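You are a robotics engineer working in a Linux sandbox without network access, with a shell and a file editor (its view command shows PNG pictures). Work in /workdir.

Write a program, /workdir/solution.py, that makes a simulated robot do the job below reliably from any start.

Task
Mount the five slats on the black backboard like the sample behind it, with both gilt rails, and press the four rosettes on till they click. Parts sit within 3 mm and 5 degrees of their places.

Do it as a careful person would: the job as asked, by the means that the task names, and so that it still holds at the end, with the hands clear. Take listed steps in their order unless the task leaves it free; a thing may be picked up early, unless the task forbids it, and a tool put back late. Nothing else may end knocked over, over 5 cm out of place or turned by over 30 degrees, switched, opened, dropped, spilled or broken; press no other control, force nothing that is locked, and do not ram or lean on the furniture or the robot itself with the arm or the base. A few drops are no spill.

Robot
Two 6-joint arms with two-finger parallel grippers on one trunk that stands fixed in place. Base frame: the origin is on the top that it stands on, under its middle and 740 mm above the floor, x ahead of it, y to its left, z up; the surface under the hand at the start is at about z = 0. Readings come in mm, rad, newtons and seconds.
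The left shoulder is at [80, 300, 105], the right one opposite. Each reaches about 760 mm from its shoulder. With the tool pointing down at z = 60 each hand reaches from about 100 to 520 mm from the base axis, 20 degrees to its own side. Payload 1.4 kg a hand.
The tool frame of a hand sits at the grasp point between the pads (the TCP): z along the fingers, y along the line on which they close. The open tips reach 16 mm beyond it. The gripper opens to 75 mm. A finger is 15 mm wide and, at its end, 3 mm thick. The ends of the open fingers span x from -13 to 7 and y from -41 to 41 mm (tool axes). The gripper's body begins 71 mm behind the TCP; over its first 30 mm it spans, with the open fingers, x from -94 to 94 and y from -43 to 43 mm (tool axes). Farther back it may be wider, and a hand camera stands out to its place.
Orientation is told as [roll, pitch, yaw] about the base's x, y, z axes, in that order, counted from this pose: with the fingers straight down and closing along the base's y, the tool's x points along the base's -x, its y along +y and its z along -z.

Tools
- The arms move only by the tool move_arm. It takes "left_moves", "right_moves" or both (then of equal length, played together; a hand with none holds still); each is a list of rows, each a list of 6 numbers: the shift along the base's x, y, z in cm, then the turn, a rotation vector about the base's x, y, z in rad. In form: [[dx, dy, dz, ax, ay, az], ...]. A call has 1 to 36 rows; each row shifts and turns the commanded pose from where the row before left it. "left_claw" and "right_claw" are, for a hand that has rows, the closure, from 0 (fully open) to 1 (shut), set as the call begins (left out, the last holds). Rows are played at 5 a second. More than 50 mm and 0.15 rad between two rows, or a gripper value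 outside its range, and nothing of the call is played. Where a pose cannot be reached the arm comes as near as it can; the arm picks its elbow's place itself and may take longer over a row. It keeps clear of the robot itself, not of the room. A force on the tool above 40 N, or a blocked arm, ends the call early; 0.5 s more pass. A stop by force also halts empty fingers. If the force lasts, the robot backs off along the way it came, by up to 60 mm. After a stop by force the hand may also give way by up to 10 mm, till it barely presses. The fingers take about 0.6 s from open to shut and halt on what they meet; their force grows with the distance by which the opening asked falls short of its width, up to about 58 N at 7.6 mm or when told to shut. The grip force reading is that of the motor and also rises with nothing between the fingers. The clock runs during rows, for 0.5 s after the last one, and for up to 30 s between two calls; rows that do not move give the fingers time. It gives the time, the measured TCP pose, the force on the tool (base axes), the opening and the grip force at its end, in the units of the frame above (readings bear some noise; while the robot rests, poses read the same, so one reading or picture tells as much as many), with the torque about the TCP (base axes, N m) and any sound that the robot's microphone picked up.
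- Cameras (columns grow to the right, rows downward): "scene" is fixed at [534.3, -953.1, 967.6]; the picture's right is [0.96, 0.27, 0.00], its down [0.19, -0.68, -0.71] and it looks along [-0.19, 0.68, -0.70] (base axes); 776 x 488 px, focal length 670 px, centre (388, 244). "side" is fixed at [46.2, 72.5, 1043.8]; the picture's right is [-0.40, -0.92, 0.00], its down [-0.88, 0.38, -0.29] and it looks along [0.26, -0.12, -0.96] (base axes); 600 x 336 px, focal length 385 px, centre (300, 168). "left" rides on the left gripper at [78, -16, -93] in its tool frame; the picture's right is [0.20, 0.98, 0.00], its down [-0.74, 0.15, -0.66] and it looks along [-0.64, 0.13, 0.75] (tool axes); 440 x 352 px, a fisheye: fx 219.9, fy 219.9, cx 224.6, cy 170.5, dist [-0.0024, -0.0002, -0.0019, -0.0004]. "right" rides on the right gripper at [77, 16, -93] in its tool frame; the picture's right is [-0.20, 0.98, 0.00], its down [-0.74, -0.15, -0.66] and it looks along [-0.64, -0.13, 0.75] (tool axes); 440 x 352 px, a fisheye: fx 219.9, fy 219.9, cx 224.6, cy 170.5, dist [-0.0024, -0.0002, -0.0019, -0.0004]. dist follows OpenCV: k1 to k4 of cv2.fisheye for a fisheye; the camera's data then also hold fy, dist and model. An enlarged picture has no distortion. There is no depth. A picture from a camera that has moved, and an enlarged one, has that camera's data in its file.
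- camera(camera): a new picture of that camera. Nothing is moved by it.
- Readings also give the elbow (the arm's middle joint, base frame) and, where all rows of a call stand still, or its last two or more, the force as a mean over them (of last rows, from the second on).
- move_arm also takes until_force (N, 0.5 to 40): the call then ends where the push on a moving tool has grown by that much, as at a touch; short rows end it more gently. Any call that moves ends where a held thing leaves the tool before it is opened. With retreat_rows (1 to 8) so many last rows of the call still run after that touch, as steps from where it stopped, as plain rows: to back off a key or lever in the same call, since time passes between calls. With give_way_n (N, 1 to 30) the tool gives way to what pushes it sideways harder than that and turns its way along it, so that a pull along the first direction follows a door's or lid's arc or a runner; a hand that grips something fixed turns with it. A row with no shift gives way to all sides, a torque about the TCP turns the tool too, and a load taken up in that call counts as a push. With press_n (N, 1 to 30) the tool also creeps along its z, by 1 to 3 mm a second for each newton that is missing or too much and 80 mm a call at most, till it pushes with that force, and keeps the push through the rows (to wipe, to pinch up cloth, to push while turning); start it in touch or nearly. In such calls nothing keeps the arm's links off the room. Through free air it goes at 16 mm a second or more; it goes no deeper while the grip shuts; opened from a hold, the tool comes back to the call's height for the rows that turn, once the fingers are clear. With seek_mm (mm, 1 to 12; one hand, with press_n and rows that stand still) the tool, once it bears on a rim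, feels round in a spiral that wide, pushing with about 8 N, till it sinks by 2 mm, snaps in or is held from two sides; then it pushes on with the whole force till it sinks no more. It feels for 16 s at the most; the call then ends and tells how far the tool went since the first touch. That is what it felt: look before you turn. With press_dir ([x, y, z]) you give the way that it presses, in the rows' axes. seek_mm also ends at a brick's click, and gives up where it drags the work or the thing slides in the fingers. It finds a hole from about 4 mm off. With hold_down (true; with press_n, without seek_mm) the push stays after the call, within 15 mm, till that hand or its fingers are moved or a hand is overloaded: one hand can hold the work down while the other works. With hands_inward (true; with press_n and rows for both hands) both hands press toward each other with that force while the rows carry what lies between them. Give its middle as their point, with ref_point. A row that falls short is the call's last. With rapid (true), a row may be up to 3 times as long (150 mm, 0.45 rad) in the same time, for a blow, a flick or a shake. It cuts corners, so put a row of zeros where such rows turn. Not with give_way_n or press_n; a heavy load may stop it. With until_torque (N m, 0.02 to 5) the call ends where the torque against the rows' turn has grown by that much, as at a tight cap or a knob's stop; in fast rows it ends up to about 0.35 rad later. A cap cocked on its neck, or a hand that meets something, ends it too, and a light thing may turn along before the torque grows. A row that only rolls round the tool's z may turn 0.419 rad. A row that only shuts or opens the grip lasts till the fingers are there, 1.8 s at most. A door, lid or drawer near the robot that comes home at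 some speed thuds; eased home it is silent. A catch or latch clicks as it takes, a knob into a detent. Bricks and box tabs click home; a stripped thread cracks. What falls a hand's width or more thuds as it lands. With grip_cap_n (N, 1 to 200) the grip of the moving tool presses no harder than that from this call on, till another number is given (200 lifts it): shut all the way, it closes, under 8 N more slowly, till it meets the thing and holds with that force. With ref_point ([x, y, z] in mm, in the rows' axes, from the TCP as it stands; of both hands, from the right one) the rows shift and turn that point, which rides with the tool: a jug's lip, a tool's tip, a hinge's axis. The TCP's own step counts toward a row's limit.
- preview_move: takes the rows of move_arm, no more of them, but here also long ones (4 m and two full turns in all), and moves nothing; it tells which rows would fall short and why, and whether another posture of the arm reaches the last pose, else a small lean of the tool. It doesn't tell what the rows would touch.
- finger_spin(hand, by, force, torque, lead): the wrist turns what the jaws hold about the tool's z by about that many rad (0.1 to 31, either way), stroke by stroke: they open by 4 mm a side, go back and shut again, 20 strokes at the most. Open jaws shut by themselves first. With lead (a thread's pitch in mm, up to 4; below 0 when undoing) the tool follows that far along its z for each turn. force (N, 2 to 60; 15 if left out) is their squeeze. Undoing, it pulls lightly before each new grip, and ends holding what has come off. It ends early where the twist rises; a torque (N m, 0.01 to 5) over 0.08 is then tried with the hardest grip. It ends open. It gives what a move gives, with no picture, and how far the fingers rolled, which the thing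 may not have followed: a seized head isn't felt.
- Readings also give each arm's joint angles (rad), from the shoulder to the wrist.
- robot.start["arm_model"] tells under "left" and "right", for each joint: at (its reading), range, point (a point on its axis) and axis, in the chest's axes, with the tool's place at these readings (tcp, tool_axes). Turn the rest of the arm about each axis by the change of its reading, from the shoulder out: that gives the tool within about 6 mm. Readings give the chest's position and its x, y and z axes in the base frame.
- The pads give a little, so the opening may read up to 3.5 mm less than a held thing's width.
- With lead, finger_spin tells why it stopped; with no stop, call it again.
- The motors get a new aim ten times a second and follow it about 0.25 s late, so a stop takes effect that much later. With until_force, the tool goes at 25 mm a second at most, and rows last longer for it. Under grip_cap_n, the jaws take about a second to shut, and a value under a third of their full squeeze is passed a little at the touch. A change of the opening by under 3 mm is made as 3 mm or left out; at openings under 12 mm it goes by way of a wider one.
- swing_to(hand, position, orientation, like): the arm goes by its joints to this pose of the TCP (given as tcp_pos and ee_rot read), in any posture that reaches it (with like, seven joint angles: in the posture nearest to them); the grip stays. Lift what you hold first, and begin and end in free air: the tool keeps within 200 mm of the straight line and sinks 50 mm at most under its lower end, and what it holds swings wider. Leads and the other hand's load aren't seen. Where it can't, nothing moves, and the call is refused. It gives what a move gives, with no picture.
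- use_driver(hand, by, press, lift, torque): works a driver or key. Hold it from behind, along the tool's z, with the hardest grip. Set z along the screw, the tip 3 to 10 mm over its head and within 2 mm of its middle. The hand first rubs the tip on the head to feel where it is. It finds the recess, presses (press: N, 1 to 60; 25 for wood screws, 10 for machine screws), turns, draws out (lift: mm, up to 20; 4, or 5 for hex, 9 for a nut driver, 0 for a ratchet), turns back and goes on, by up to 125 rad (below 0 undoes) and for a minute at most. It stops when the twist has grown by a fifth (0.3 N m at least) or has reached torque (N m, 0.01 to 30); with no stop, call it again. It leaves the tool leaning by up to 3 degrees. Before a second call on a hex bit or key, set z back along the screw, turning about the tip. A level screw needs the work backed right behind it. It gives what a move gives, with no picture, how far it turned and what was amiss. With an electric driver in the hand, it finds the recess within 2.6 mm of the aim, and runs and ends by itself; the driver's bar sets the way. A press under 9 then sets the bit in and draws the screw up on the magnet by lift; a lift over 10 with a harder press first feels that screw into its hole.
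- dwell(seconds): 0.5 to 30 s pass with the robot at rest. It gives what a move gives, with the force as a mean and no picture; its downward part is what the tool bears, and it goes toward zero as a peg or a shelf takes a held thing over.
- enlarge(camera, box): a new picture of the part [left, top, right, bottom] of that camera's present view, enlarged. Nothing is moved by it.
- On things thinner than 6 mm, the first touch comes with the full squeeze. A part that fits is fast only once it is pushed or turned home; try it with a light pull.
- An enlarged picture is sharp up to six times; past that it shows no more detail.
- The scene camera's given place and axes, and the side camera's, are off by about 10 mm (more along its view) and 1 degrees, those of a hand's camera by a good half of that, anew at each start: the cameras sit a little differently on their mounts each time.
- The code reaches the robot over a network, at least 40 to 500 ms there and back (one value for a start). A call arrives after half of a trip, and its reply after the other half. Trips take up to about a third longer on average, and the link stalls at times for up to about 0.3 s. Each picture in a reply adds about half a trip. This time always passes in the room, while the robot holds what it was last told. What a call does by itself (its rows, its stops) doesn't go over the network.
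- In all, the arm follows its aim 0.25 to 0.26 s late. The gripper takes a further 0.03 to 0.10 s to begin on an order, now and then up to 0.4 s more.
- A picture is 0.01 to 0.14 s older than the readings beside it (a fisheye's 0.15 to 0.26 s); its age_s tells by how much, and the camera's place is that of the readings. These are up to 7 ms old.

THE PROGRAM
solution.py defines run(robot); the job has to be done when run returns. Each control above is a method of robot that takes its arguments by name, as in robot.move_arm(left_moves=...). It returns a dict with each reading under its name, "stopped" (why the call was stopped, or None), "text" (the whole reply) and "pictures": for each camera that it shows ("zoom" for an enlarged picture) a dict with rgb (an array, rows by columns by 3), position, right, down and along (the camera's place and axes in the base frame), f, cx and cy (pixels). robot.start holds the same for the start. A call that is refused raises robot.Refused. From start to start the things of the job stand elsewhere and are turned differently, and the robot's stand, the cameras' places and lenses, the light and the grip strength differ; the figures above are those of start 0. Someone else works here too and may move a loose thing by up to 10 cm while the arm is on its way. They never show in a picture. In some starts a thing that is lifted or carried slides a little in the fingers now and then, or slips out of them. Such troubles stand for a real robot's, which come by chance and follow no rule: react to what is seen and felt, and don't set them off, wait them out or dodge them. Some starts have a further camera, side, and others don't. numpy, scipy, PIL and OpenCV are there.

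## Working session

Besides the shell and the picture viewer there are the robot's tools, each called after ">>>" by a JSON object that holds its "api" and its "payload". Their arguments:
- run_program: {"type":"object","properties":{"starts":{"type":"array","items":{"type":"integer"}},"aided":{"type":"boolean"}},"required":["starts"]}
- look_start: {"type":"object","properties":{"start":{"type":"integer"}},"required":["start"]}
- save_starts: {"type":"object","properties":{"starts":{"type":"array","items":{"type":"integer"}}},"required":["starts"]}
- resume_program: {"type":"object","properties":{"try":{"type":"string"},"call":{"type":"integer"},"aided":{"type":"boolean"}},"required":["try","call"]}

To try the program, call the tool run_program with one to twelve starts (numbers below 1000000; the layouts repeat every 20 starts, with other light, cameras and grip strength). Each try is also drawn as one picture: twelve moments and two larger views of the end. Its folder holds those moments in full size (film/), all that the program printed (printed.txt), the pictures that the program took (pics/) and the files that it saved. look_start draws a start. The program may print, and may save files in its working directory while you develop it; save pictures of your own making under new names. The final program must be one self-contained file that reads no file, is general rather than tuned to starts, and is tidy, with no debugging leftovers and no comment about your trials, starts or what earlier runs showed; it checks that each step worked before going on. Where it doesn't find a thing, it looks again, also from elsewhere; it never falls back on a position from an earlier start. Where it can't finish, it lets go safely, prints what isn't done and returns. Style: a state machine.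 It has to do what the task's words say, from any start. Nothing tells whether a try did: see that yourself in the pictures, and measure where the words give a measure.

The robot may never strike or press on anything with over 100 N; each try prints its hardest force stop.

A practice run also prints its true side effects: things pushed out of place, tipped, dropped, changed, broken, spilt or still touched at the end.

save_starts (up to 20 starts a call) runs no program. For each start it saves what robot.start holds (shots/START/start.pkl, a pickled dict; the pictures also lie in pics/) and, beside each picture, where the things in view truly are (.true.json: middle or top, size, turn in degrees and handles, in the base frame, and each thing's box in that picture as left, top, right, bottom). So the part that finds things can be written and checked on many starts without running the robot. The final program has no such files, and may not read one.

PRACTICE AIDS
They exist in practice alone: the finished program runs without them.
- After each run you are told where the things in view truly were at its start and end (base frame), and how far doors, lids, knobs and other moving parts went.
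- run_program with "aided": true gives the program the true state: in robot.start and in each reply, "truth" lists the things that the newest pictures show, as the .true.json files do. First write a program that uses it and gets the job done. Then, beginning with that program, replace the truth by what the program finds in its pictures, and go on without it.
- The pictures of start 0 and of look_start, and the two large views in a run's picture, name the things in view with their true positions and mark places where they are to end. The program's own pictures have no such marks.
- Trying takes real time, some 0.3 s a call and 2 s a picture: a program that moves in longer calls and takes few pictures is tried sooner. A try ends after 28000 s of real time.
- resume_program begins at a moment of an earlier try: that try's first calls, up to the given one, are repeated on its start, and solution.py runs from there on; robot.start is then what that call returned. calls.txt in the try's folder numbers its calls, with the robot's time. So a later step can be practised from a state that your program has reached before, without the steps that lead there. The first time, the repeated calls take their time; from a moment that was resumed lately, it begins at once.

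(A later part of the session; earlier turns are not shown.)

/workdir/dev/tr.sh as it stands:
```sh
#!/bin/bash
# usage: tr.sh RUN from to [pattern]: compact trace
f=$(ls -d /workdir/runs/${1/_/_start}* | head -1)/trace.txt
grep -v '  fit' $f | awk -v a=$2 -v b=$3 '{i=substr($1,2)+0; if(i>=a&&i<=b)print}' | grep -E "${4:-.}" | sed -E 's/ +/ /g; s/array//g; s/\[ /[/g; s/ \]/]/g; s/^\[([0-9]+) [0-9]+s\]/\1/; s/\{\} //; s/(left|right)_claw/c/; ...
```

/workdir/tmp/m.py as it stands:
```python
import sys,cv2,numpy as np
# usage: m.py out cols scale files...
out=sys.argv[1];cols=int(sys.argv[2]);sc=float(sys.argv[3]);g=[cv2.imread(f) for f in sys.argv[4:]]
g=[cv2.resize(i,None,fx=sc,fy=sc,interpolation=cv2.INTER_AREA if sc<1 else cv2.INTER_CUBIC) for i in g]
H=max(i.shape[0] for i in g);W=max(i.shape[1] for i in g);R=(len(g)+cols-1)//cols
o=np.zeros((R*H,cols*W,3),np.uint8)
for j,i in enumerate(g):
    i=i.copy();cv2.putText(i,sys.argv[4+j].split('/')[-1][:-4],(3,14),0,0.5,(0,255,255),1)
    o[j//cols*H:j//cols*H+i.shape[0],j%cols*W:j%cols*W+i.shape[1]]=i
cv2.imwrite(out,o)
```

```bash
cd /workdir && W=170 dev/tr.sh 019_2 328 352; python tmp/m.py tmp/a.png 1 0.8 $(ls runs/019_start2/ov/34[0-9]_*.jpg | sed -n '3p;4p;8p')
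```

```text
328 measure rosette [48.6 -147.7 43.0 0.1 0.1 65.3] d [0.5 -1.0 -0.9 0.1 0.1 -9.6] paint 99 sup [90, 91, 92]
328 note rosette SEATED
328 CHOOSE rosette
328 plan rosette ('right', 'pick', ([319.4, -223.6, 18.6]), ([0., 20., 0.]), 'to', ([-47.5, 148. , 44. , 0. , 0. , 75.]), ([75., 20., 0.]), True, 9.2)
328 APPROACH rosette
329 mv r 14 {'c': 0.5} [562.9, -177.1, 63.6] w 34.8 F [-5.0, -1.0, -1.3] 
331 measure rosette [327.1 -223.7 -2.3 -0.2 -0.0 -12.9] d [1.8 -0.0 -2.3 -0.2 -0.0 -12.9] paint 99 sup [96, 95, 95]
331 note rosette loose
331 GRASP rosette
332 mv r 25 [574.1, -176.4, 28.6] w 34.8 F [1.0, 0.2, 0.4] 
334 measure rosette [327.0 -221.7 -3.4 -0.3 -0.0 -11.7] d [-0.0 1.9 -1.1 -0.0 -0.0 -11.7] paint 98 sup [71, 82, 84]
335 mv r 3 {'c': 1.0} [574.0, -176.4, 28.5] w 22.3 F [1.3, 0.3, 0.4] 
335 CARRY rosette
336 mv r 10 [388.3, -176.6, 94.8] w 22.3 F [3.1, 0.6, 1.1] 
337 mv r 36 [183.2, 203.4, 102.4] w 22.3 F [-0.8, -2.1, -1.2] 
337 ALIGN rosette
339 measure rosette [-44.3 149.1 66.3 0.9 -1.7 62.0] d [0.3 -0.4 0.4 0.7 -1.3 -12.8] paint 98 sup [75, 86, 91]
339 register True 71 [-0.6 -2.1 0.1] [-0.0 -0.1 0.1]
339 misses [2.5 -1.0 9.0]
340 mv r 20 [180.8, 206.1, 96.4] w 22.3 F [-0.9, -3.8, -1.2] 
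342 measure rosette [-47.5 151.6 61.1 0.4 -0.4 62.] d [-0.0 0.0 0.1 0.3 -0.1 -12.8] paint 99 sup [75, 88, 90]
342 register True 75 [0.8 -2.9 -0.1] [-0.0 -0.1 0.1]
342 misses [0.8 0.6 3.5]
343 mv r 20 [179.6, 205.3, 91.9] w 22.3 F [-0.1, 1.7, 0.6] 
345 measure rosette [-47.7 150.3 56.8 0.1 -0.0 62.7] d [-0.0 -0.0 0.0 -0.0 -0.0 -12.0] paint 99 sup [76, 86, 87]
345 register True 87 [-0.3 -2.9 0.1] [-0.2 0.0 0.1]
345 misses [-0.6 -0.6 -0.6]
345 LOWER rosette
346 mv r 5 {'press_n': 12, 'press_dir': [0, 0, -1], 'seek_mm': 4} [180.5, 203.9, 86.6] w 22.3 F [-0.7, -1.9, 9.9] the right tool went since the first touch: [0.3, 0.1, -0
348 measure rosette [-47.5 150.1 49.7 2.3 -5.1 62.0] d [0.1 0.0 0.0 0.3 -0.6 -12.6] paint 97 sup [74, 84, 86]
348 register True 84 [-0.6 -1.6 4.2] [0.0 0.1 0.2]
348 misses [-0.8 0.5 10.0]
349 mv r 5 [180.2, 202.0, 87.0] w 22.3 F [-2.2, -7.8, 1.6] 
349 ALIGN rosette
351 measure rosette [-47.0 147.3 50.6 2.1 -4.2 62.6] d [0.0 -0.0 -0.0 0.1 0.0 -12.0] paint 98 sup [77, 86, 89]
351 register True 84 [-1.5 -0.8 3.1] [-0.0 0.2 0.3]
351 misses [-1.7 -1.0 -3.6]
352 mv r 20 [180.8, 204.0, 85.9] w 22.3 F [-2.2, -3.9, 3.3] 
```

View /workdir/tmp/a.png

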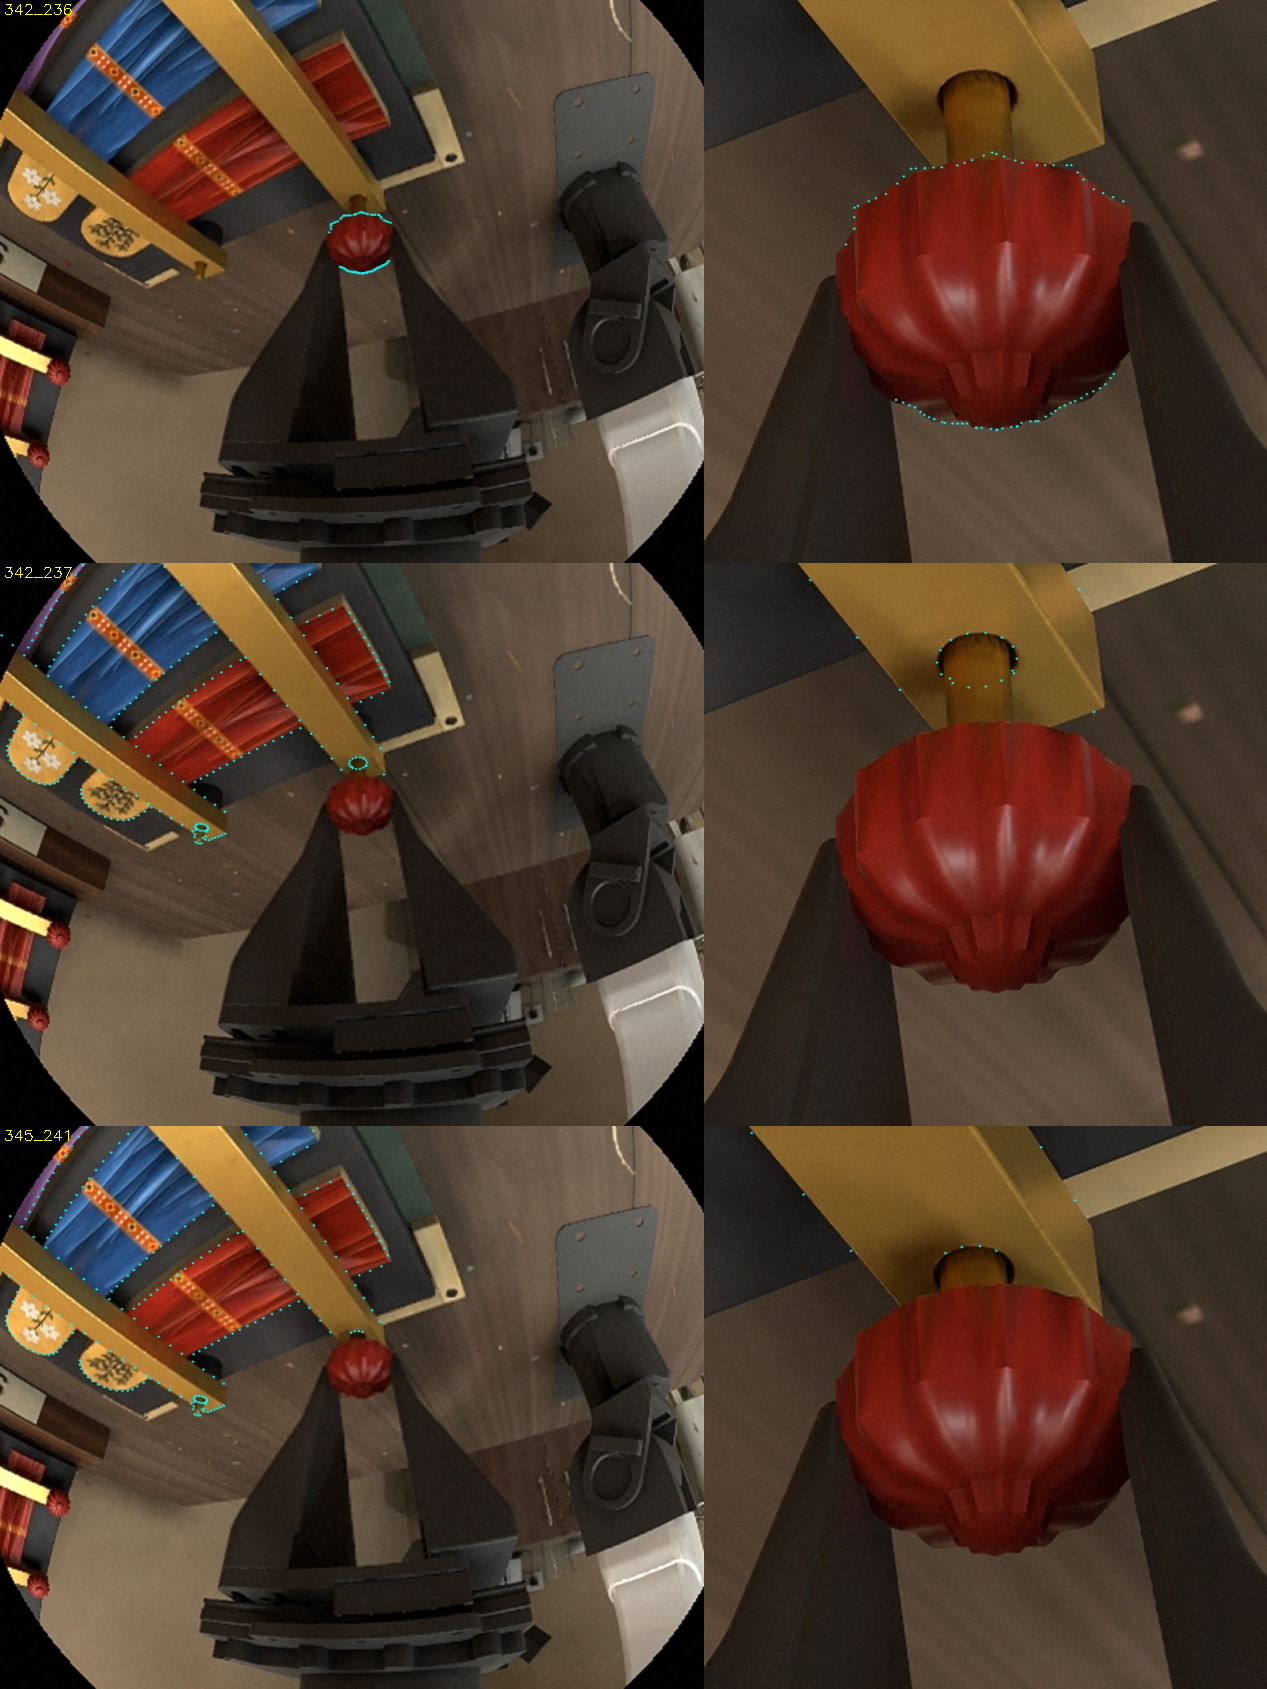

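```bash
cd /workdir && W=170 dev/tr.sh 019_8 214 289 'measure|misses|[A-Z]{4}|regis'; echo; W=170 dev/tr.sh 019_13 179 275 'measure|misses|[A-Z]{4}| mv' 
```

```text
216 measure gilt rail [199.9 -182.7 -1.6 -0.0 0.4 89.9] d [0.0 0.0 -1.6 -0.0 0.4 -0.0] paint 99 sup [93]
216 GRASP gilt rail
220 measure gilt rail [199.2 -182.8 -1.8 0. 0.4 89.9] d [-0.0 0.7 -0.2 0.0 0.0 -0.0] paint 99 sup [91]
221 CARRY gilt rail
223 ALIGN gilt rail
226 measure gilt rail None d None paint None sup [55, 55]
226 register True 87 [0.7 -0.6 0.9] [0.0 0.1 0.0]
226 CARRY gilt rail
227 ALIGN gilt rail
230 measure gilt rail [200.2 -186.4 29.7 0.0 0.4 89.9] d [-0. -0.0 0.0 0.0 0.1 0.3] paint 98 sup [85]
230 register True 55 [-0.5 0.2 1.5] [0.1 -0.2 0.0]
230 misses [0.6 -3.3 22.3 0.6 -3.3 23.4]
234 measure gilt rail [198.9 -182.8 6.5 0.2 0.6 90.0] d [-0. -0.0 0.0 0.0 -0.0 -0.0] paint 99 sup [87]
234 register True 50 [0.2 0.1 1.5] [0.1 -0.1 -0.0]
234 misses [0.3 0.2 -0.2 -0.1 0.2 -0.4]
234 LOWER gilt rail
235 RELEASE gilt rail
238 register True 56 [0.7 1.0 1.3] [0.0 -0.2 0.0]
240 measure gilt rail [201.2 -181.8 -0.5 -0. 0.3 90.1] d [0.9 -2.0 1.3 -0.0 -0.1 0.2] paint 99 sup [94]
240 CHOOSE gilt rail
240 APPROACH gilt rail
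245 measure gilt rail [200.5 -182.0 -1.6 -0.1 0.4 90.2] d [-0.2 0.7 -1.1 -0.1 0.1 0.0] paint 99 sup [92]
245 GRASP gilt rail
249 measure gilt rail [200.4 -182.4 -1.6 -0.2 0.4 90.1] d [-0.3 0.0 -0.0 -0.1 -0.0 -0.0] paint 99 sup [91]
250 CARRY gilt rail
252 ALIGN gilt rail
255 measure gilt rail [46.0 -1.6 69.0 0.0 0.2 89.9] d [-0.0 0.1 -0.2 0.1 0.0 -0.0] paint 98 sup [70]
255 register True 87 [0.5 -0.5 0.8] [0.0 0.1 0.1]
255 misses [-0.9 -2.1 12.9 -1.3 -2.1 12.0]
259 measure gilt rail [47.2 1.8 58.4 -0.3 -0.0 89.9] d [0. -0.1 -0.1 -0.1 0.0 -0.0] paint 98 sup [73]
259 register True 88 [1.2 -0.6 0.9] [0. 0.0 0.0]
259 misses [0.9 1.2 1.7 0.9 1.2 2.1]
263 measure gilt rail [47.5 0.9 54.3 2.8 0.0 90.0] d [0.5 0.0 -1.1 2.9 -0.0 0.0] paint 97 sup [51, 55]
263 register True 88 [0.6 -0.4 0.5] [0.0 0.0 0.0]
263 misses [0.9 0.5 -2.4 0.4 0.5 -2.5]
267 measure gilt rail [45.1 0.7 56.4 2.4 -0.2 90.3] d [0.5 0.4 -0.0 2.3 -0.4 0.2] paint 98 sup [67, 66]
267 register True 87 [0.8 -1.2 0.3] [-0.0 0.0 0.0]
267 misses [-0.7 -0.4 -1.2 -2.4 -0.4 -0.3]
271 measure gilt rail [47.7 1.0 54.5 2.1 0.6 89.3] d [-0.0 -1.1 -2.9 2.2 0.8 -0.5] paint 98 sup [59, 63]
271 register True 86 [0.5 -0.0 0.5] [-0.0 0.1 0.1]
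271 misses [-0.5 1.0 -0.6 1.8 0.9 -4.2]
275 measure gilt rail [47.8 -1.0 55.2 0.5 0.5 89.5] d [-0.0 -0.5 -1.2 0.7 0.4 -0.2] paint 98 sup [58, 60]
275 register True 89 [0.8 0.0 0.7] [-0.0 0.0 0.2]
275 misses [0.2 -1.0 0.0 1.4 -1.0 -3.0]
275 LOWER gilt rail
279 measure gilt rail [48.4 1.2 37.4 -0.5 0.5 89.6] d [-0.2 0.4 -0.0 0.2 0.9 0.0] paint 98 sup [65, 63]
279 register True 84 [0.9 -0.0 0.8] [-0.1 -0.0 -0.0]
279 misses [1. 1.1 7.9 3.1 1.1 4.3]
279 RELEASE gilt rail
282 register True 87 [0.8 0.5 0.7] [0.0 0.0 0.2]
284 measure gilt rail [47.6 5.2 31.0 -1.6 0.4 89.9] d [5.2 -0.1 -0.9 -1.6 0.4 -0.0] paint 98 sup [54, 54, 54]
284 CHOOSE gilt rail
284 APPROACH gilt rail
287 register True 91 [0.4 -0.6 0.8] [0.1 0.1 -0.1]
289 measure gilt rail [47.6 4.8 29.8 -0.6 0.2 89.9] d [-0.4 0.0 -1.2 1.0 -0.2 -0.0] paint 97 sup [60, 63]
289 note gilt rail SEATED
289 CHOOSE gilt rail
289 INSPECT gilt rail

179 measure red slat [-0.1 107.9 20.0 0.1 0.0 -0.3] d [-0.1 -0.0 0.0 0.1 0.0 0.0] paint 90 sup [99]
179 misses [-0.1 -0.0 0.1 -0.1 0.0 0.0]
179 measure orange slat [-0.2 -107.6 20.3 -0.3 0.1 0.0] d [-0.2 0.3 0.3 -0.3 0.1 0.] paint 96 sup [96]
179 misses [-0.2 0.3 0.5 -0.2 0.3 0.2]
179 measure blue slat [0.2 53.8 19.9 -0.0 -0.1 0.0] d [0.2 -0.1 -0.0 -0.0 -0.1 0.0] paint 88 sup [95]
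179 misses [0.2 -0.1 -0.1 0.2 -0.0 0.0]
179 measure green slat [-0.2 -53.8 20.1 -0.1 -0.0 0.0] d [-0.2 0.1 0.1 -0.1 -0.0 0.0] paint 87 sup [95]
179 misses [-0.2 0.1 0.0 -0.2 0.2 0.1]
179 measure purple slat [0.4 0.0 19.9 -0.0 0.0 -0.3] d [0.4 0.0 -0.0 -0.0 0.0 -0.0] paint 86 sup [98]
179 misses [0.4 0.1 -0.0 0.4 -0.0 -0.0]
179 CHOOSE purple slat
179 APPROACH gilt rail
180 mv l 14 [297.9, 504.1, 101.2] w 75.0 F [-2.2, -1.8, -1.2] 
181 mv r 24 {'c': 0.6} [499.3, -194.4, 53.1] w 27.0 F [-4.3, -1.0, -1.1] 
184 measure gilt rail [201.4 -213.7 -3.1 -0.3 -0.5 86.5] d [6.4 2.1 -3.1 -0.3 -0.5 -0.4] paint 99 sup [68, 66]
184 GRASP gilt rail
185 mv r 25 [492.3, -182.6, 18.1] w 27.0 F [1.2, 0.3, 2.5] 
188 measure gilt rail [202.4 -213.7 -6.0 -0.5 -1.1 86.9] d [-0.0 -0.9 -2.8 -0.1 -0.5 0.4] paint 99 sup [59, 59]
189 mv r 20 [492.7, -183.0, 17.5] w 27.2 F [-2.8, -0.6, 3.4] 
192 measure gilt rail None d None paint None sup [71, 71]
193 mv r 9 [495.2, -190.5, 48.6] w 27.0 F [-5.2, -1.0, -1.6] 
193 CHOOSE gilt rail
193 APPROACH gilt rail
194 mv r 7 [435.6, -192.3, 86.1] w 27.0 F [3.3, 0.9, 0.8] 
195 mv r 9 {'c': 0.6} [494.4, -194.7, 48.5] w 27.0 F [1.5, 0.4, 0.7] 
198 measure gilt rail [202.5 -213.9 -6.4 -0.5 -1.2 86.8] d [-0.1 -0.0 -0.4 -0.0 -0.1 -0.1] paint 99 sup [74]
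198 GRASP gilt rail
199 mv r 25 [497.6, -186.1, 18.2] w 27.2 F [-0.8, -0.6, 3.5] 
202 measure gilt rail [201.1 -215.4 -6.2 -0.5 -1.0 87.1] d [-1.6 1.3 0.3 0.0 0.1 0.3] paint 99 sup [72]
203 mv r 20 [497.6, -186.6, 18.1] w 27.0 F [0.3, -0.4, 4.4] 
204 mv r 9 [493.8, -193.4, 40.9] w 27.0 F [-1.4, 0.2, -1.4] 
204 CHOOSE gilt rail
204 APPROACH gilt rail
205 mv r 7 [436.1, -193.8, 91.2] w 27.0 F [4.0, 0.3, 0.8] 
206 mv r 11 {'c': 0.6} [491.9, -212.6, 48.4] w 27.0 F [0.2, -0.0, 0.3] 
209 measure gilt rail [201.5 -223.2 -4.5 -0.5 -0.5 86.7] d [-7.6 -0.8 1.7 -0.0 0.5 -0.4] paint 99 sup [80]
209 GRASP gilt rail
210 mv r 25 [493.0, -222.9, 17.2] w 27.2 F [-1.6, -0.2, 2.8] 
213 measure gilt rail [202.0 -222.7 -4.9 -0.6 -0.7 86.6] d [0.5 -0.4 -0.4 -0.0 -0.2 -0.0] paint 99 sup [72]
214 mv r 20 [493.4, -222.4, 16.9] w 27.2 F [-0.0, 0.1, 3.7] 
217 measure gilt rail [202.0 -222.8 -4.8 -0.6 -0.7 86.6] d [-0.0 0.0 0.1 -0.0 -0.0 0.0] paint 99 sup [74]
218 mv r 20 [493.6, -222.5, 16.5] w 27.0 F [1.3, 0.9, 6.2] 
221 measure gilt rail [201.7 -222.2 -5.0 -0.6 -0.9 86.6] d [0.5 0.3 -0.1 -0.0 -0.1 0.] paint 99 sup [74]
222 mv r 3 {'c': 1.0} [490.0, -222.7, 16.1] w 15.0 F [-0.8, 0.5, 5.8] 
222 CARRY gilt rail
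223 mv r 7 [439.4, -221.9, 71.0] w 15.0 F [3.8, 0.5, -0.1] 
224 mv r 5 [434.3, -223.0, 85.6] w 15.0 F [-0.4, -0.3, -1.6] 
225 mv r 32 [242.6, 2.6, 95.2] w 15.0 F [-0.3, -0.7, -0.5] 
225 ALIGN gilt rail
228 measure gilt rail [-48.4 0.7 71.8 -3.8 -0.1 89.9] d [0.4 -1.7 0.1 -3.8 0.2 -0.0] paint 99 sup [79]
228 misses [-1.0 0.4 14.5 -1.1 0.4 15.6]
229 mv r 20 [245.0, 3.0, 79.0] w 15.0 F [-0.9, -1.4, -1.3] 
232 measure gilt rail [-47.3 0.3 55.3 -0.8 0.4 89.9] d [-0.1 -0.3 0.3 -0.7 0.1 -0.0] paint 99 sup [71]
232 misses [0.2 0.8 -0.5 0.5 0.8 -2.3]
233 mv r 20 [244.7, 0.7, 80.3] w 15.0 F [0.4, 0.7, 0.2] 
236 measure gilt rail [-47.9 -2.8 57.8 -1.0 1.4 89.7] d [-1.5 -0.0 0.6 -1.2 1.2 -0.1] paint 99 sup [75]
236 misses [-0.3 -3.4 4.4 1.7 -3.5 -2.5]
237 mv r 20 [246.7, 4.5, 78.7] w 15.0 F [-0.4, -0.8, -0.4] 
240 measure gilt rail [-46.5 2.4 59.2 -0.4 -1.8 90.2] d [1.5 0.2 0.7 -0.2 -1.6 0.2] paint 99 sup [75]
240 misses [2.1 2.3 -2.3 1.0 2.1 7.7]
241 mv r 20 [244.1, 3.9, 78.7] w 15.0 F [0.9, 1.2, 0.3] 
244 measure gilt rail [-49.9 -0.1 60.5 5.2 0.6 90.0] d [-1.5 1.3 3.5 5.5 0.6 -0.0] paint 98 sup [67, 75]
244 misses [-2.3 0.1 4.7 -2.6 0.1 1.8]
245 mv r 20 [244.6, 3.7, 72.4] w 15.0 F [0.7, 1.5, -0.4] 
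248 measure gilt rail [-48.0 -1.1 54.3 -0.5 0.5 89.9] d [-0.0 -0.0 0.0 -0.7 0.3 -0.0] paint 99 sup [71]
248 misses [-1.0 -0.4 -1.4 -0.7 -0.4 -4.0]
248 LOWER gilt rail
249 mv r 28 [245.4, 4.1, 51.5] w 15.0 F [-0.1, -0.6, -0.6] 
252 measure gilt rail [-48.6 0.7 43.3 -3.4 -5.3 90.8] d [1.4 1.1 8.9 -3.2 -5.4 0.9] paint 99 sup [64, 71]
252 misses [1.0 2.0 -2.1 -3.8 0.6 26.2]
253 mv r 11 [244.7, 3.5, 70.4] w 15.0 F [-0.5, -1.4, -1.8] 
253 ALIGN gilt rail
256 measure gilt rail [-49.6 0.6 61.3 -5.4 -4.5 91.1] d [-0.0 0.0 0.5 -1.6 0.3 0.1] paint 98 sup [74]
256 misses [1.2 1.5 -7.4 -3.9 0.5 16.8]
257 mv r 21 [245.2, 3.6, 76.6] w 15.0 F [-1.1, -1.4, -0.7] 
260 measure gilt rail [-48.6 -0.9 52.6 5.2 4.4 89.8] d [-2.1 -0.2 -8.8 5.6 4.6 -0.5] paint 97 sup [69, 72]
260 misses [-1.8 0.7 6.7 -0.9 -0.0 -14.8]
261 mv r 21 [245.9, 2.5, 72.4] w 15.0 F [-1.0, -1.4, -1.3] 
264 measure gilt rail [-46.7 -2.0 54.7 -0.1 0.5 89.6] d [-0.0 -0.1 0.0 -0.8 0.1 -0.0] paint 99 sup [70]
264 misses [-0.7 -0.4 -1.4 0.3 -0.4 -2.8]
264 LOWER gilt rail
265 mv r 28 [246.4, 3.7, 51.0] w 15.0 F [0.9, 2.0, 1.5] 
268 measure gilt rail [-46.5 -0.7 34.7 -1.0 -0.3 89.8] d [0. -0.0 0.3 -0.6 -0.1 -0.0] paint 99 sup [65, 63]
268 misses [0.2 0.1 2.3 0.1 0.1 5.0]
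268 RELEASE gilt rail
269 mv r 3 {'c': 0.6} [247.3, 3.0, 51.3] w 23.9 F [-0.6, -0.8, 0.2] 
270 mv r 6 [247.0, 1.7, 73.8] w 23.9 F [-0.4, -0.7, -2.2] 
273 measure gilt rail [-47.1 1.2 34.5 -3.7 -0.8 90.0] d [1.2 -0.3 2.5 -3.7 -0.8 0.0] paint 99 sup [69, 69, 72]
273 CHOOSE gilt rail
273 APPROACH gilt rail
274 mv r 5 [247.6, 2.9, 89.1] w 23.9 F [-0.3, -0.5, -1.4] 
275 mv r 20 [298.3, -323.6, 109.5] w 23.9 F [-1.4, 0.4, -1.2] 
```

```bash
cd /workdir && wc -l src/*.py && cat src/a_geometry.py src/b_picture.py
```

```text
  133 src/a_geometry.py
  179 src/b_picture.py
  271 src/c_models.py
  235 src/d_arm.py
  283 src/e_seeing.py
  132 src/f_planning.py
  404 src/g_job.py
 1637 total
"""Mounts five slats and two rails on the backboard like the sample, and presses four rosettes on.

The arms' own readings are too coarse for the pins, so every step is steered by the hand cameras:
each arm is first calibrated on the backboard's pins, and each part is measured where it lies, in
the fingers and on its seat. Lengths are in millimetres. The world frame lies on the table under
the middle of the pins, with x toward the sample and z up.
"""

import copy
import itertools
import re
from collections import Counter
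from dataclasses import dataclass, field, replace
from enum import Enum, auto

import cv2
import numpy as np
from scipy.optimize import least_squares, linear_sum_assignment
from scipy.spatial import ConvexHull
from scipy.spatial.transform import Rotation

# ----------------------------------------------------------------------------
# Rigid poses (4 x 4 matrices) and convex bodies
# ----------------------------------------------------------------------------

UP = np.array([0.0, 0.0, 1.0])
TOOL_DOWN = np.diag([-1.0, 1.0, -1.0])
inv = np.linalg.inv
norm = np.linalg.norm


def unit(vectors):
    return vectors / (norm(vectors, axis=-1, keepdims=True) + 1e-12)


def rotation(vector):
    return cv2.Rodrigues(np.array(vector, float))[0]


def rotation_vector(frame):
    return Rotation.from_matrix(frame[:3, :3]).as_rotvec()


def pose(place, axes=None):
    result = np.eye(4)
    result[:3, 3] = place
    if axes is not None:
        result[:3, :3] = axes
    return result


def flat_pose(x, y, z, yaw=0.0):
    return pose([x, y, z], rotation(yaw * UP))


def tool_pose(place, yaw=0.0, lean=0.0, roll=0.0):
    """Fingers down, facing along yaw, leaning forward by lean and sideways by roll."""
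    return pose(place, Rotation.from_euler("xyz", [roll, -lean, yaw]).as_matrix() @ TOOL_DOWN)


def tool_angles(frame):
    """Yaw, lean and roll, as tool_pose takes them."""
    roll, pitch, yaw = Rotation.from_matrix(frame[:3, :3] @ TOOL_DOWN).as_euler("xyz")
    return np.array([yaw, -pitch, roll])


def apply(frame, points):
    return np.asarray(points, float) @ frame[:3, :3].T + frame[:3, 3]


def nudged(frame, twist):
    """The frame shifted and turned about its own origin, in its own axes."""
    return frame @ pose(twist[:3], rotation(twist[3:]))


def twist_between(start, end):
    """The twist with which nudged(start, twist) is end."""
    step = inv(start) @ end
    return np.r_[step[:3, 3], rotation_vector(step)]


def raised(frame, height):
    return pose(height * UP) @ frame


def yaw_of(frame):
    return np.arctan2(frame[1, 0], frame[0, 0])


def tilt_of(frame):
    return np.arccos(np.clip(frame[2, 2], -1.0, 1.0))


def wrapped(angle):
    return (angle + np.pi) % (2 * np.pi) - np.pi


def grid(*axes):
    return np.array(list(itertools.product(*axes)), float)


def ring(radius, height, count=8):
    angle = np.arange(count) * 2 * np.pi / count
    return np.c_[radius * np.cos(angle), radius * np.sin(angle), np.full(count, height)]


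class Solid:
    """A convex body: the hull of the given groups of corners."""

    def __init__(self, *corners):
        self.corners = np.vstack(corners)
        self.hull = ConvexHull(self.corners)
        self.planes = np.unique(self.hull.equations.round(4), axis=0)

    def skin(self, spacing=6.0):
        """Points along the body's edges."""
        edges = {tuple(sorted(pair)) for face in self.hull.simplices for pair in itertools.combinations(face, 2)}
        ends = self.corners[np.array(list(edges))]
        points = np.vstack([np.linspace(a, b, int(norm(b - a) / spacing) + 2) for a, b in ends])
        return np.unique(points.round(1), axis=0)

    def distance(self, points):
        """How far outside the points lie, at the least; negative inside."""
        return (points @ self.planes[:, :3].T + self.planes[:, 3]).max(axis=1)

    def hides(self, eye, points, margin):
        """Which of the points the body, grown by margin, hides from the eye."""
        start = self.planes[:, :3] @ eye + self.planes[:, 3] - margin
        slope = (points - eye) @ self.planes[:, :3].T
        crossing = -start / np.where(np.abs(slope) < 1e-9, 1e-9, slope)
        enters = np.where(slope < 0, crossing, 0.0).max(axis=1)
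        leaves = np.where(slope >= 0, crossing, 1.0).min(axis=1)
        return enters < leaves


# ----------------------------------------------------------------------------
# Pictures, and fitting outlines to their edges
# ----------------------------------------------------------------------------

class Picture:
    """One picture with its lens. Points are given in the camera's own axes."""

    def __init__(self, data):
        self.rgb = np.asarray(data["rgb"], np.float32)
        self.focal = np.array([data["f"], data.get("fy", data["f"])], float)
        self.centre = np.array([data["cx"], data["cy"]], float) - 0.5
        self.fisheye = data.get("dist")
        axes = np.array([data["right"], data["down"], data["along"]], float).T
        self.told_pose = pose(data["position"], Rotation.from_matrix(axes).as_matrix())
        self.size = np.array(self.rgb.shape[1::-1])
        self.smooth = cv2.GaussianBlur(self.rgb, (0, 0), 0.6 if self.fisheye is not None else 0.9)
        lit = (self.rgb.max(axis=2) > 3).astype(np.uint8)
        self.lit = cv2.erode(cv2.dilate(lit, np.ones((7, 7))), np.ones((15, 15))) > 0

    def with_colours(self, smooth):
        picture = copy.copy(self)
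        picture.smooth = smooth.astype(np.float32)
        return picture

    def project(self, points):
        if self.fisheye is None:
            return self.centre + self.focal * points[..., :2] / np.maximum(points[..., 2:], 1e-3)
        radius = norm(points[..., :2], axis=-1, keepdims=True) + 1e-9
        angle = np.arctan2(radius, points[..., 2:])
        bent = angle * (1 + sum(k * angle ** (2 * n + 2) for n, k in enumerate(self.fisheye)))
        bent = np.where(angle < 1.4, bent, 10.0)
        return self.centre + self.focal * bent * points[..., :2] / radius

    def rays(self, pixels):
        plane = (np.asarray(pixels, float) - self.centre) / self.focal
        if self.fisheye is None:
            return unit(np.c_[plane, np.ones(len(plane))])
        bent = angle = norm(plane, axis=1) + 1e-9
        for _ in range(4):
            angle = bent / (1 + sum(k * angle ** (2 * n + 2) for n, k in enumerate(self.fisheye)))
        return np.c_[plane * (np.sin(angle) / bent)[:, None], np.cos(angle)]

    def shows(self, pixels, border=3):
        inside = ((pixels >= border) & (pixels <= self.size - 1 - border)).all(axis=-1)
        spot = np.clip(pixels, 0, self.size - 1).astype(int)
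        return inside & self.lit[spot[..., 1], spot[..., 0]]

    def colours(self, pixels):
        """Colours at a two-dimensional array of pixel places."""
        return cv2.remap(self.smooth, pixels.astype(np.float32), None, cv2.INTER_LINEAR,
                         borderMode=cv2.BORDER_REPLICATE)


@dataclass
class Outline:
    """Points on a body's edges. Seen from the eye, the edge runs counterclockwise round
    the side on which the colour mix (channel) is the higher."""

    points: np.ndarray
    tangents: np.ndarray
    channels: np.ndarray
    weights: np.ndarray

    @staticmethod
    def of(points, tangents, channel, weight=1.0):
        count = len(points)
        return Outline(np.asarray(points, float), np.broadcast_to(tangents, (count, 3)),
                       np.broadcast_to(channel, (count, 3)), np.full(count, weight))

    @staticmethod
    def joined(outlines):
        return Outline(*(np.concatenate(column) for column in zip(*(vars(o).values() for o in outlines))))

    def only(self, chosen):
        return Outline(*(column[chosen] for column in vars(self).values()))

    def moved(self, frame):
        return Outline(apply(frame, self.points), self.tangents @ frame[:3, :3].T, self.channels, self.weights)


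def line_outline(start, end, count, channel, weight=1.0):
    start, end = np.array(start, float), np.array(end, float)
    share = (np.arange(count)[:, None] + 0.5) / count
    return Outline.of(start + share * (end - start), unit(end - start), channel, weight)


def arc_outline(centre, radius, first, last, count, channel, weight=1.0):
    angle = first + (np.arange(count) + 0.5) / count * (last - first)
    spoke = np.c_[np.cos(angle), np.sin(angle), np.zeros(count)]
    return Outline.of(centre + radius * spoke, np.sign(last - first) * np.cross(UP, spoke), channel, weight)


def turned_outline(foot, profile, eye, count, channel, weight=1.0):
    """Silhouette of an upright turned shape; profile lists (radius, height)."""
    radius, height = np.array(profile, float).T
    sight = unit(foot + UP * height.mean() - eye)
    across = unit(np.cross(sight, UP) + 1e-9)
    angle = (np.arange(count)[:, None] + 0.5) / count * 2 * np.pi
    normal = np.cos(angle) * across + np.sin(angle) * np.cross(sight, across)
    level = (np.outer(norm(normal[:, :2], axis=1), radius) + np.outer(normal[:, 2], height)).argmax(axis=1)
    points = foot + unit(normal * [1, 1, 0]) * radius[level, None] + np.outer(height[level], UP)
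    widest = height[radius == radius.max()]
    for side, rise in itertools.product((1, -1), np.arange(widest.min() + 2, widest.max(), 3.0)):
        points = np.vstack([points, foot + side * radius.max() * across + rise * UP])
        normal = np.vstack([normal, side * across])
    return Outline.of(points, np.cross(normal, sight), channel, weight)


@dataclass
class Fit:
    """A body's pose in a camera's axes, and how well the picture bears it out."""

    pose: np.ndarray
    support: float
    count: int


def edge_normals(picture, outline):
    along = unit(picture.project(outline.points + 0.05 * outline.tangents) - picture.project(outline.points))
    return np.c_[-along[:, 1], along[:, 0]]


def find_edges(picture, outline, reach):
    """Looks for the outline's edges within reach (pixels) across it.
    Gives its normals, the edge pixels, which were found and which were in view."""
    pixels, normals = picture.project(outline.points), edge_normals(picture, outline)
    along = np.c_[normals[:, 1], -normals[:, 0]]
    steps = np.arange(-round(2 * reach) - 4, round(2 * reach) + 5) * 0.5
    track = pixels[:, None] + steps[None, :, None] * normals[:, None]
    colours = sum(picture.colours(track + s * along[:, None]) for s in (-0.7, 0.7)) / 2
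    level = np.einsum("nsc,nc->ns", colours, outline.channels)
    fall, steps = level[:, :-4] - level[:, 4:], steps[2:-2]
    peak = np.zeros(fall.shape, bool)
    peak[:, 1:-1] = (fall[:, 1:-1] >= fall[:, :-2]) & (fall[:, 1:-1] > fall[:, 2:])
    best = (fall * peak * np.exp(-0.5 * (steps / reach) ** 2)).argmax(axis=1)
    rows = np.arange(len(best))
    strength = fall[rows, best] * peak[rows, best]
    mass = np.clip(fall - 0.65 * strength[:, None], 0, None) * (np.abs(steps - steps[best, None]) < 1.6)
    offset = (mass * steps).sum(axis=1) / (mass.sum(axis=1) + 1e-9)
    in_view = picture.shows(pixels) & (outline.points[:, 2] > 5)
    return normals, pixels + offset[:, None] * normals, in_view & (strength > 3.0), in_view


def fit_outline(pictures, outline_for, guess, spread, slack=(5.0, 3.0, 1.5, 0.8), anchor=None):
    """Fits a body's pose in the axes of the camera that took the pictures.

    outline_for(pose) gives the body's visible outline in its own frame. spread is the
    doubt in the anchor (the guess, unless given) along and about the body's axes.
    slack lists, round by round, how many millimetres the edges are looked for."""
    current, anchor = guess, guess if anchor is None else anchor
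    prior = np.diag(np.asarray(spread, float) ** -2)
    for millimetres in slack:
        outline = outline_for(current)
        if len(outline.points) < 6:
            return Fit(current, 0.0, 0)
        placed, matches, shown = outline.moved(current), [], []
        for picture in pictures:
            scale = picture.focal[0] / np.median(norm(placed.points, axis=1))
            reach = float(np.clip(millimetres * scale, 2.0, 30.0))
            normals, edges, found, in_view = find_edges(picture, placed, reach)
            matches.append((picture, outline.only(found), normals[found], edges[found], reach))
            shown.append(max(in_view.sum(), 1))
        for tightness in (0.6, 0.35, 0.2):
            information, pull, hits = prior.copy(), prior @ twist_between(current, anchor), []
            for picture, part, normals, edges, reach in matches:
                points = apply(current, part.points)
                pixels = picture.project(points)
                slope = np.stack([((picture.project(points + 0.01 * axis) - pixels) * normals).sum(axis=1) * 100
                                  for axis in current[:3, :3].T], axis=1)
                jacobian = np.c_[slope, np.cross(part.points, slope)]
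                miss = ((edges - pixels) * normals).sum(axis=1)
                weight = part.weights / (1 + (miss / max(0.6, tightness * reach)) ** 2) ** 2 / max(1.0, reach / 4) ** 2
                information += jacobian.T @ (weight[:, None] * jacobian)
                pull += jacobian.T @ (weight * miss)
                hits.append((np.abs(miss) < max(1.0, 0.4 * reach)).sum())
            current = nudged(current, np.linalg.solve(information, pull))
    return Fit(current, np.average(np.divide(hits, shown), weights=np.minimum(shown, 25)), sum(hits))
```

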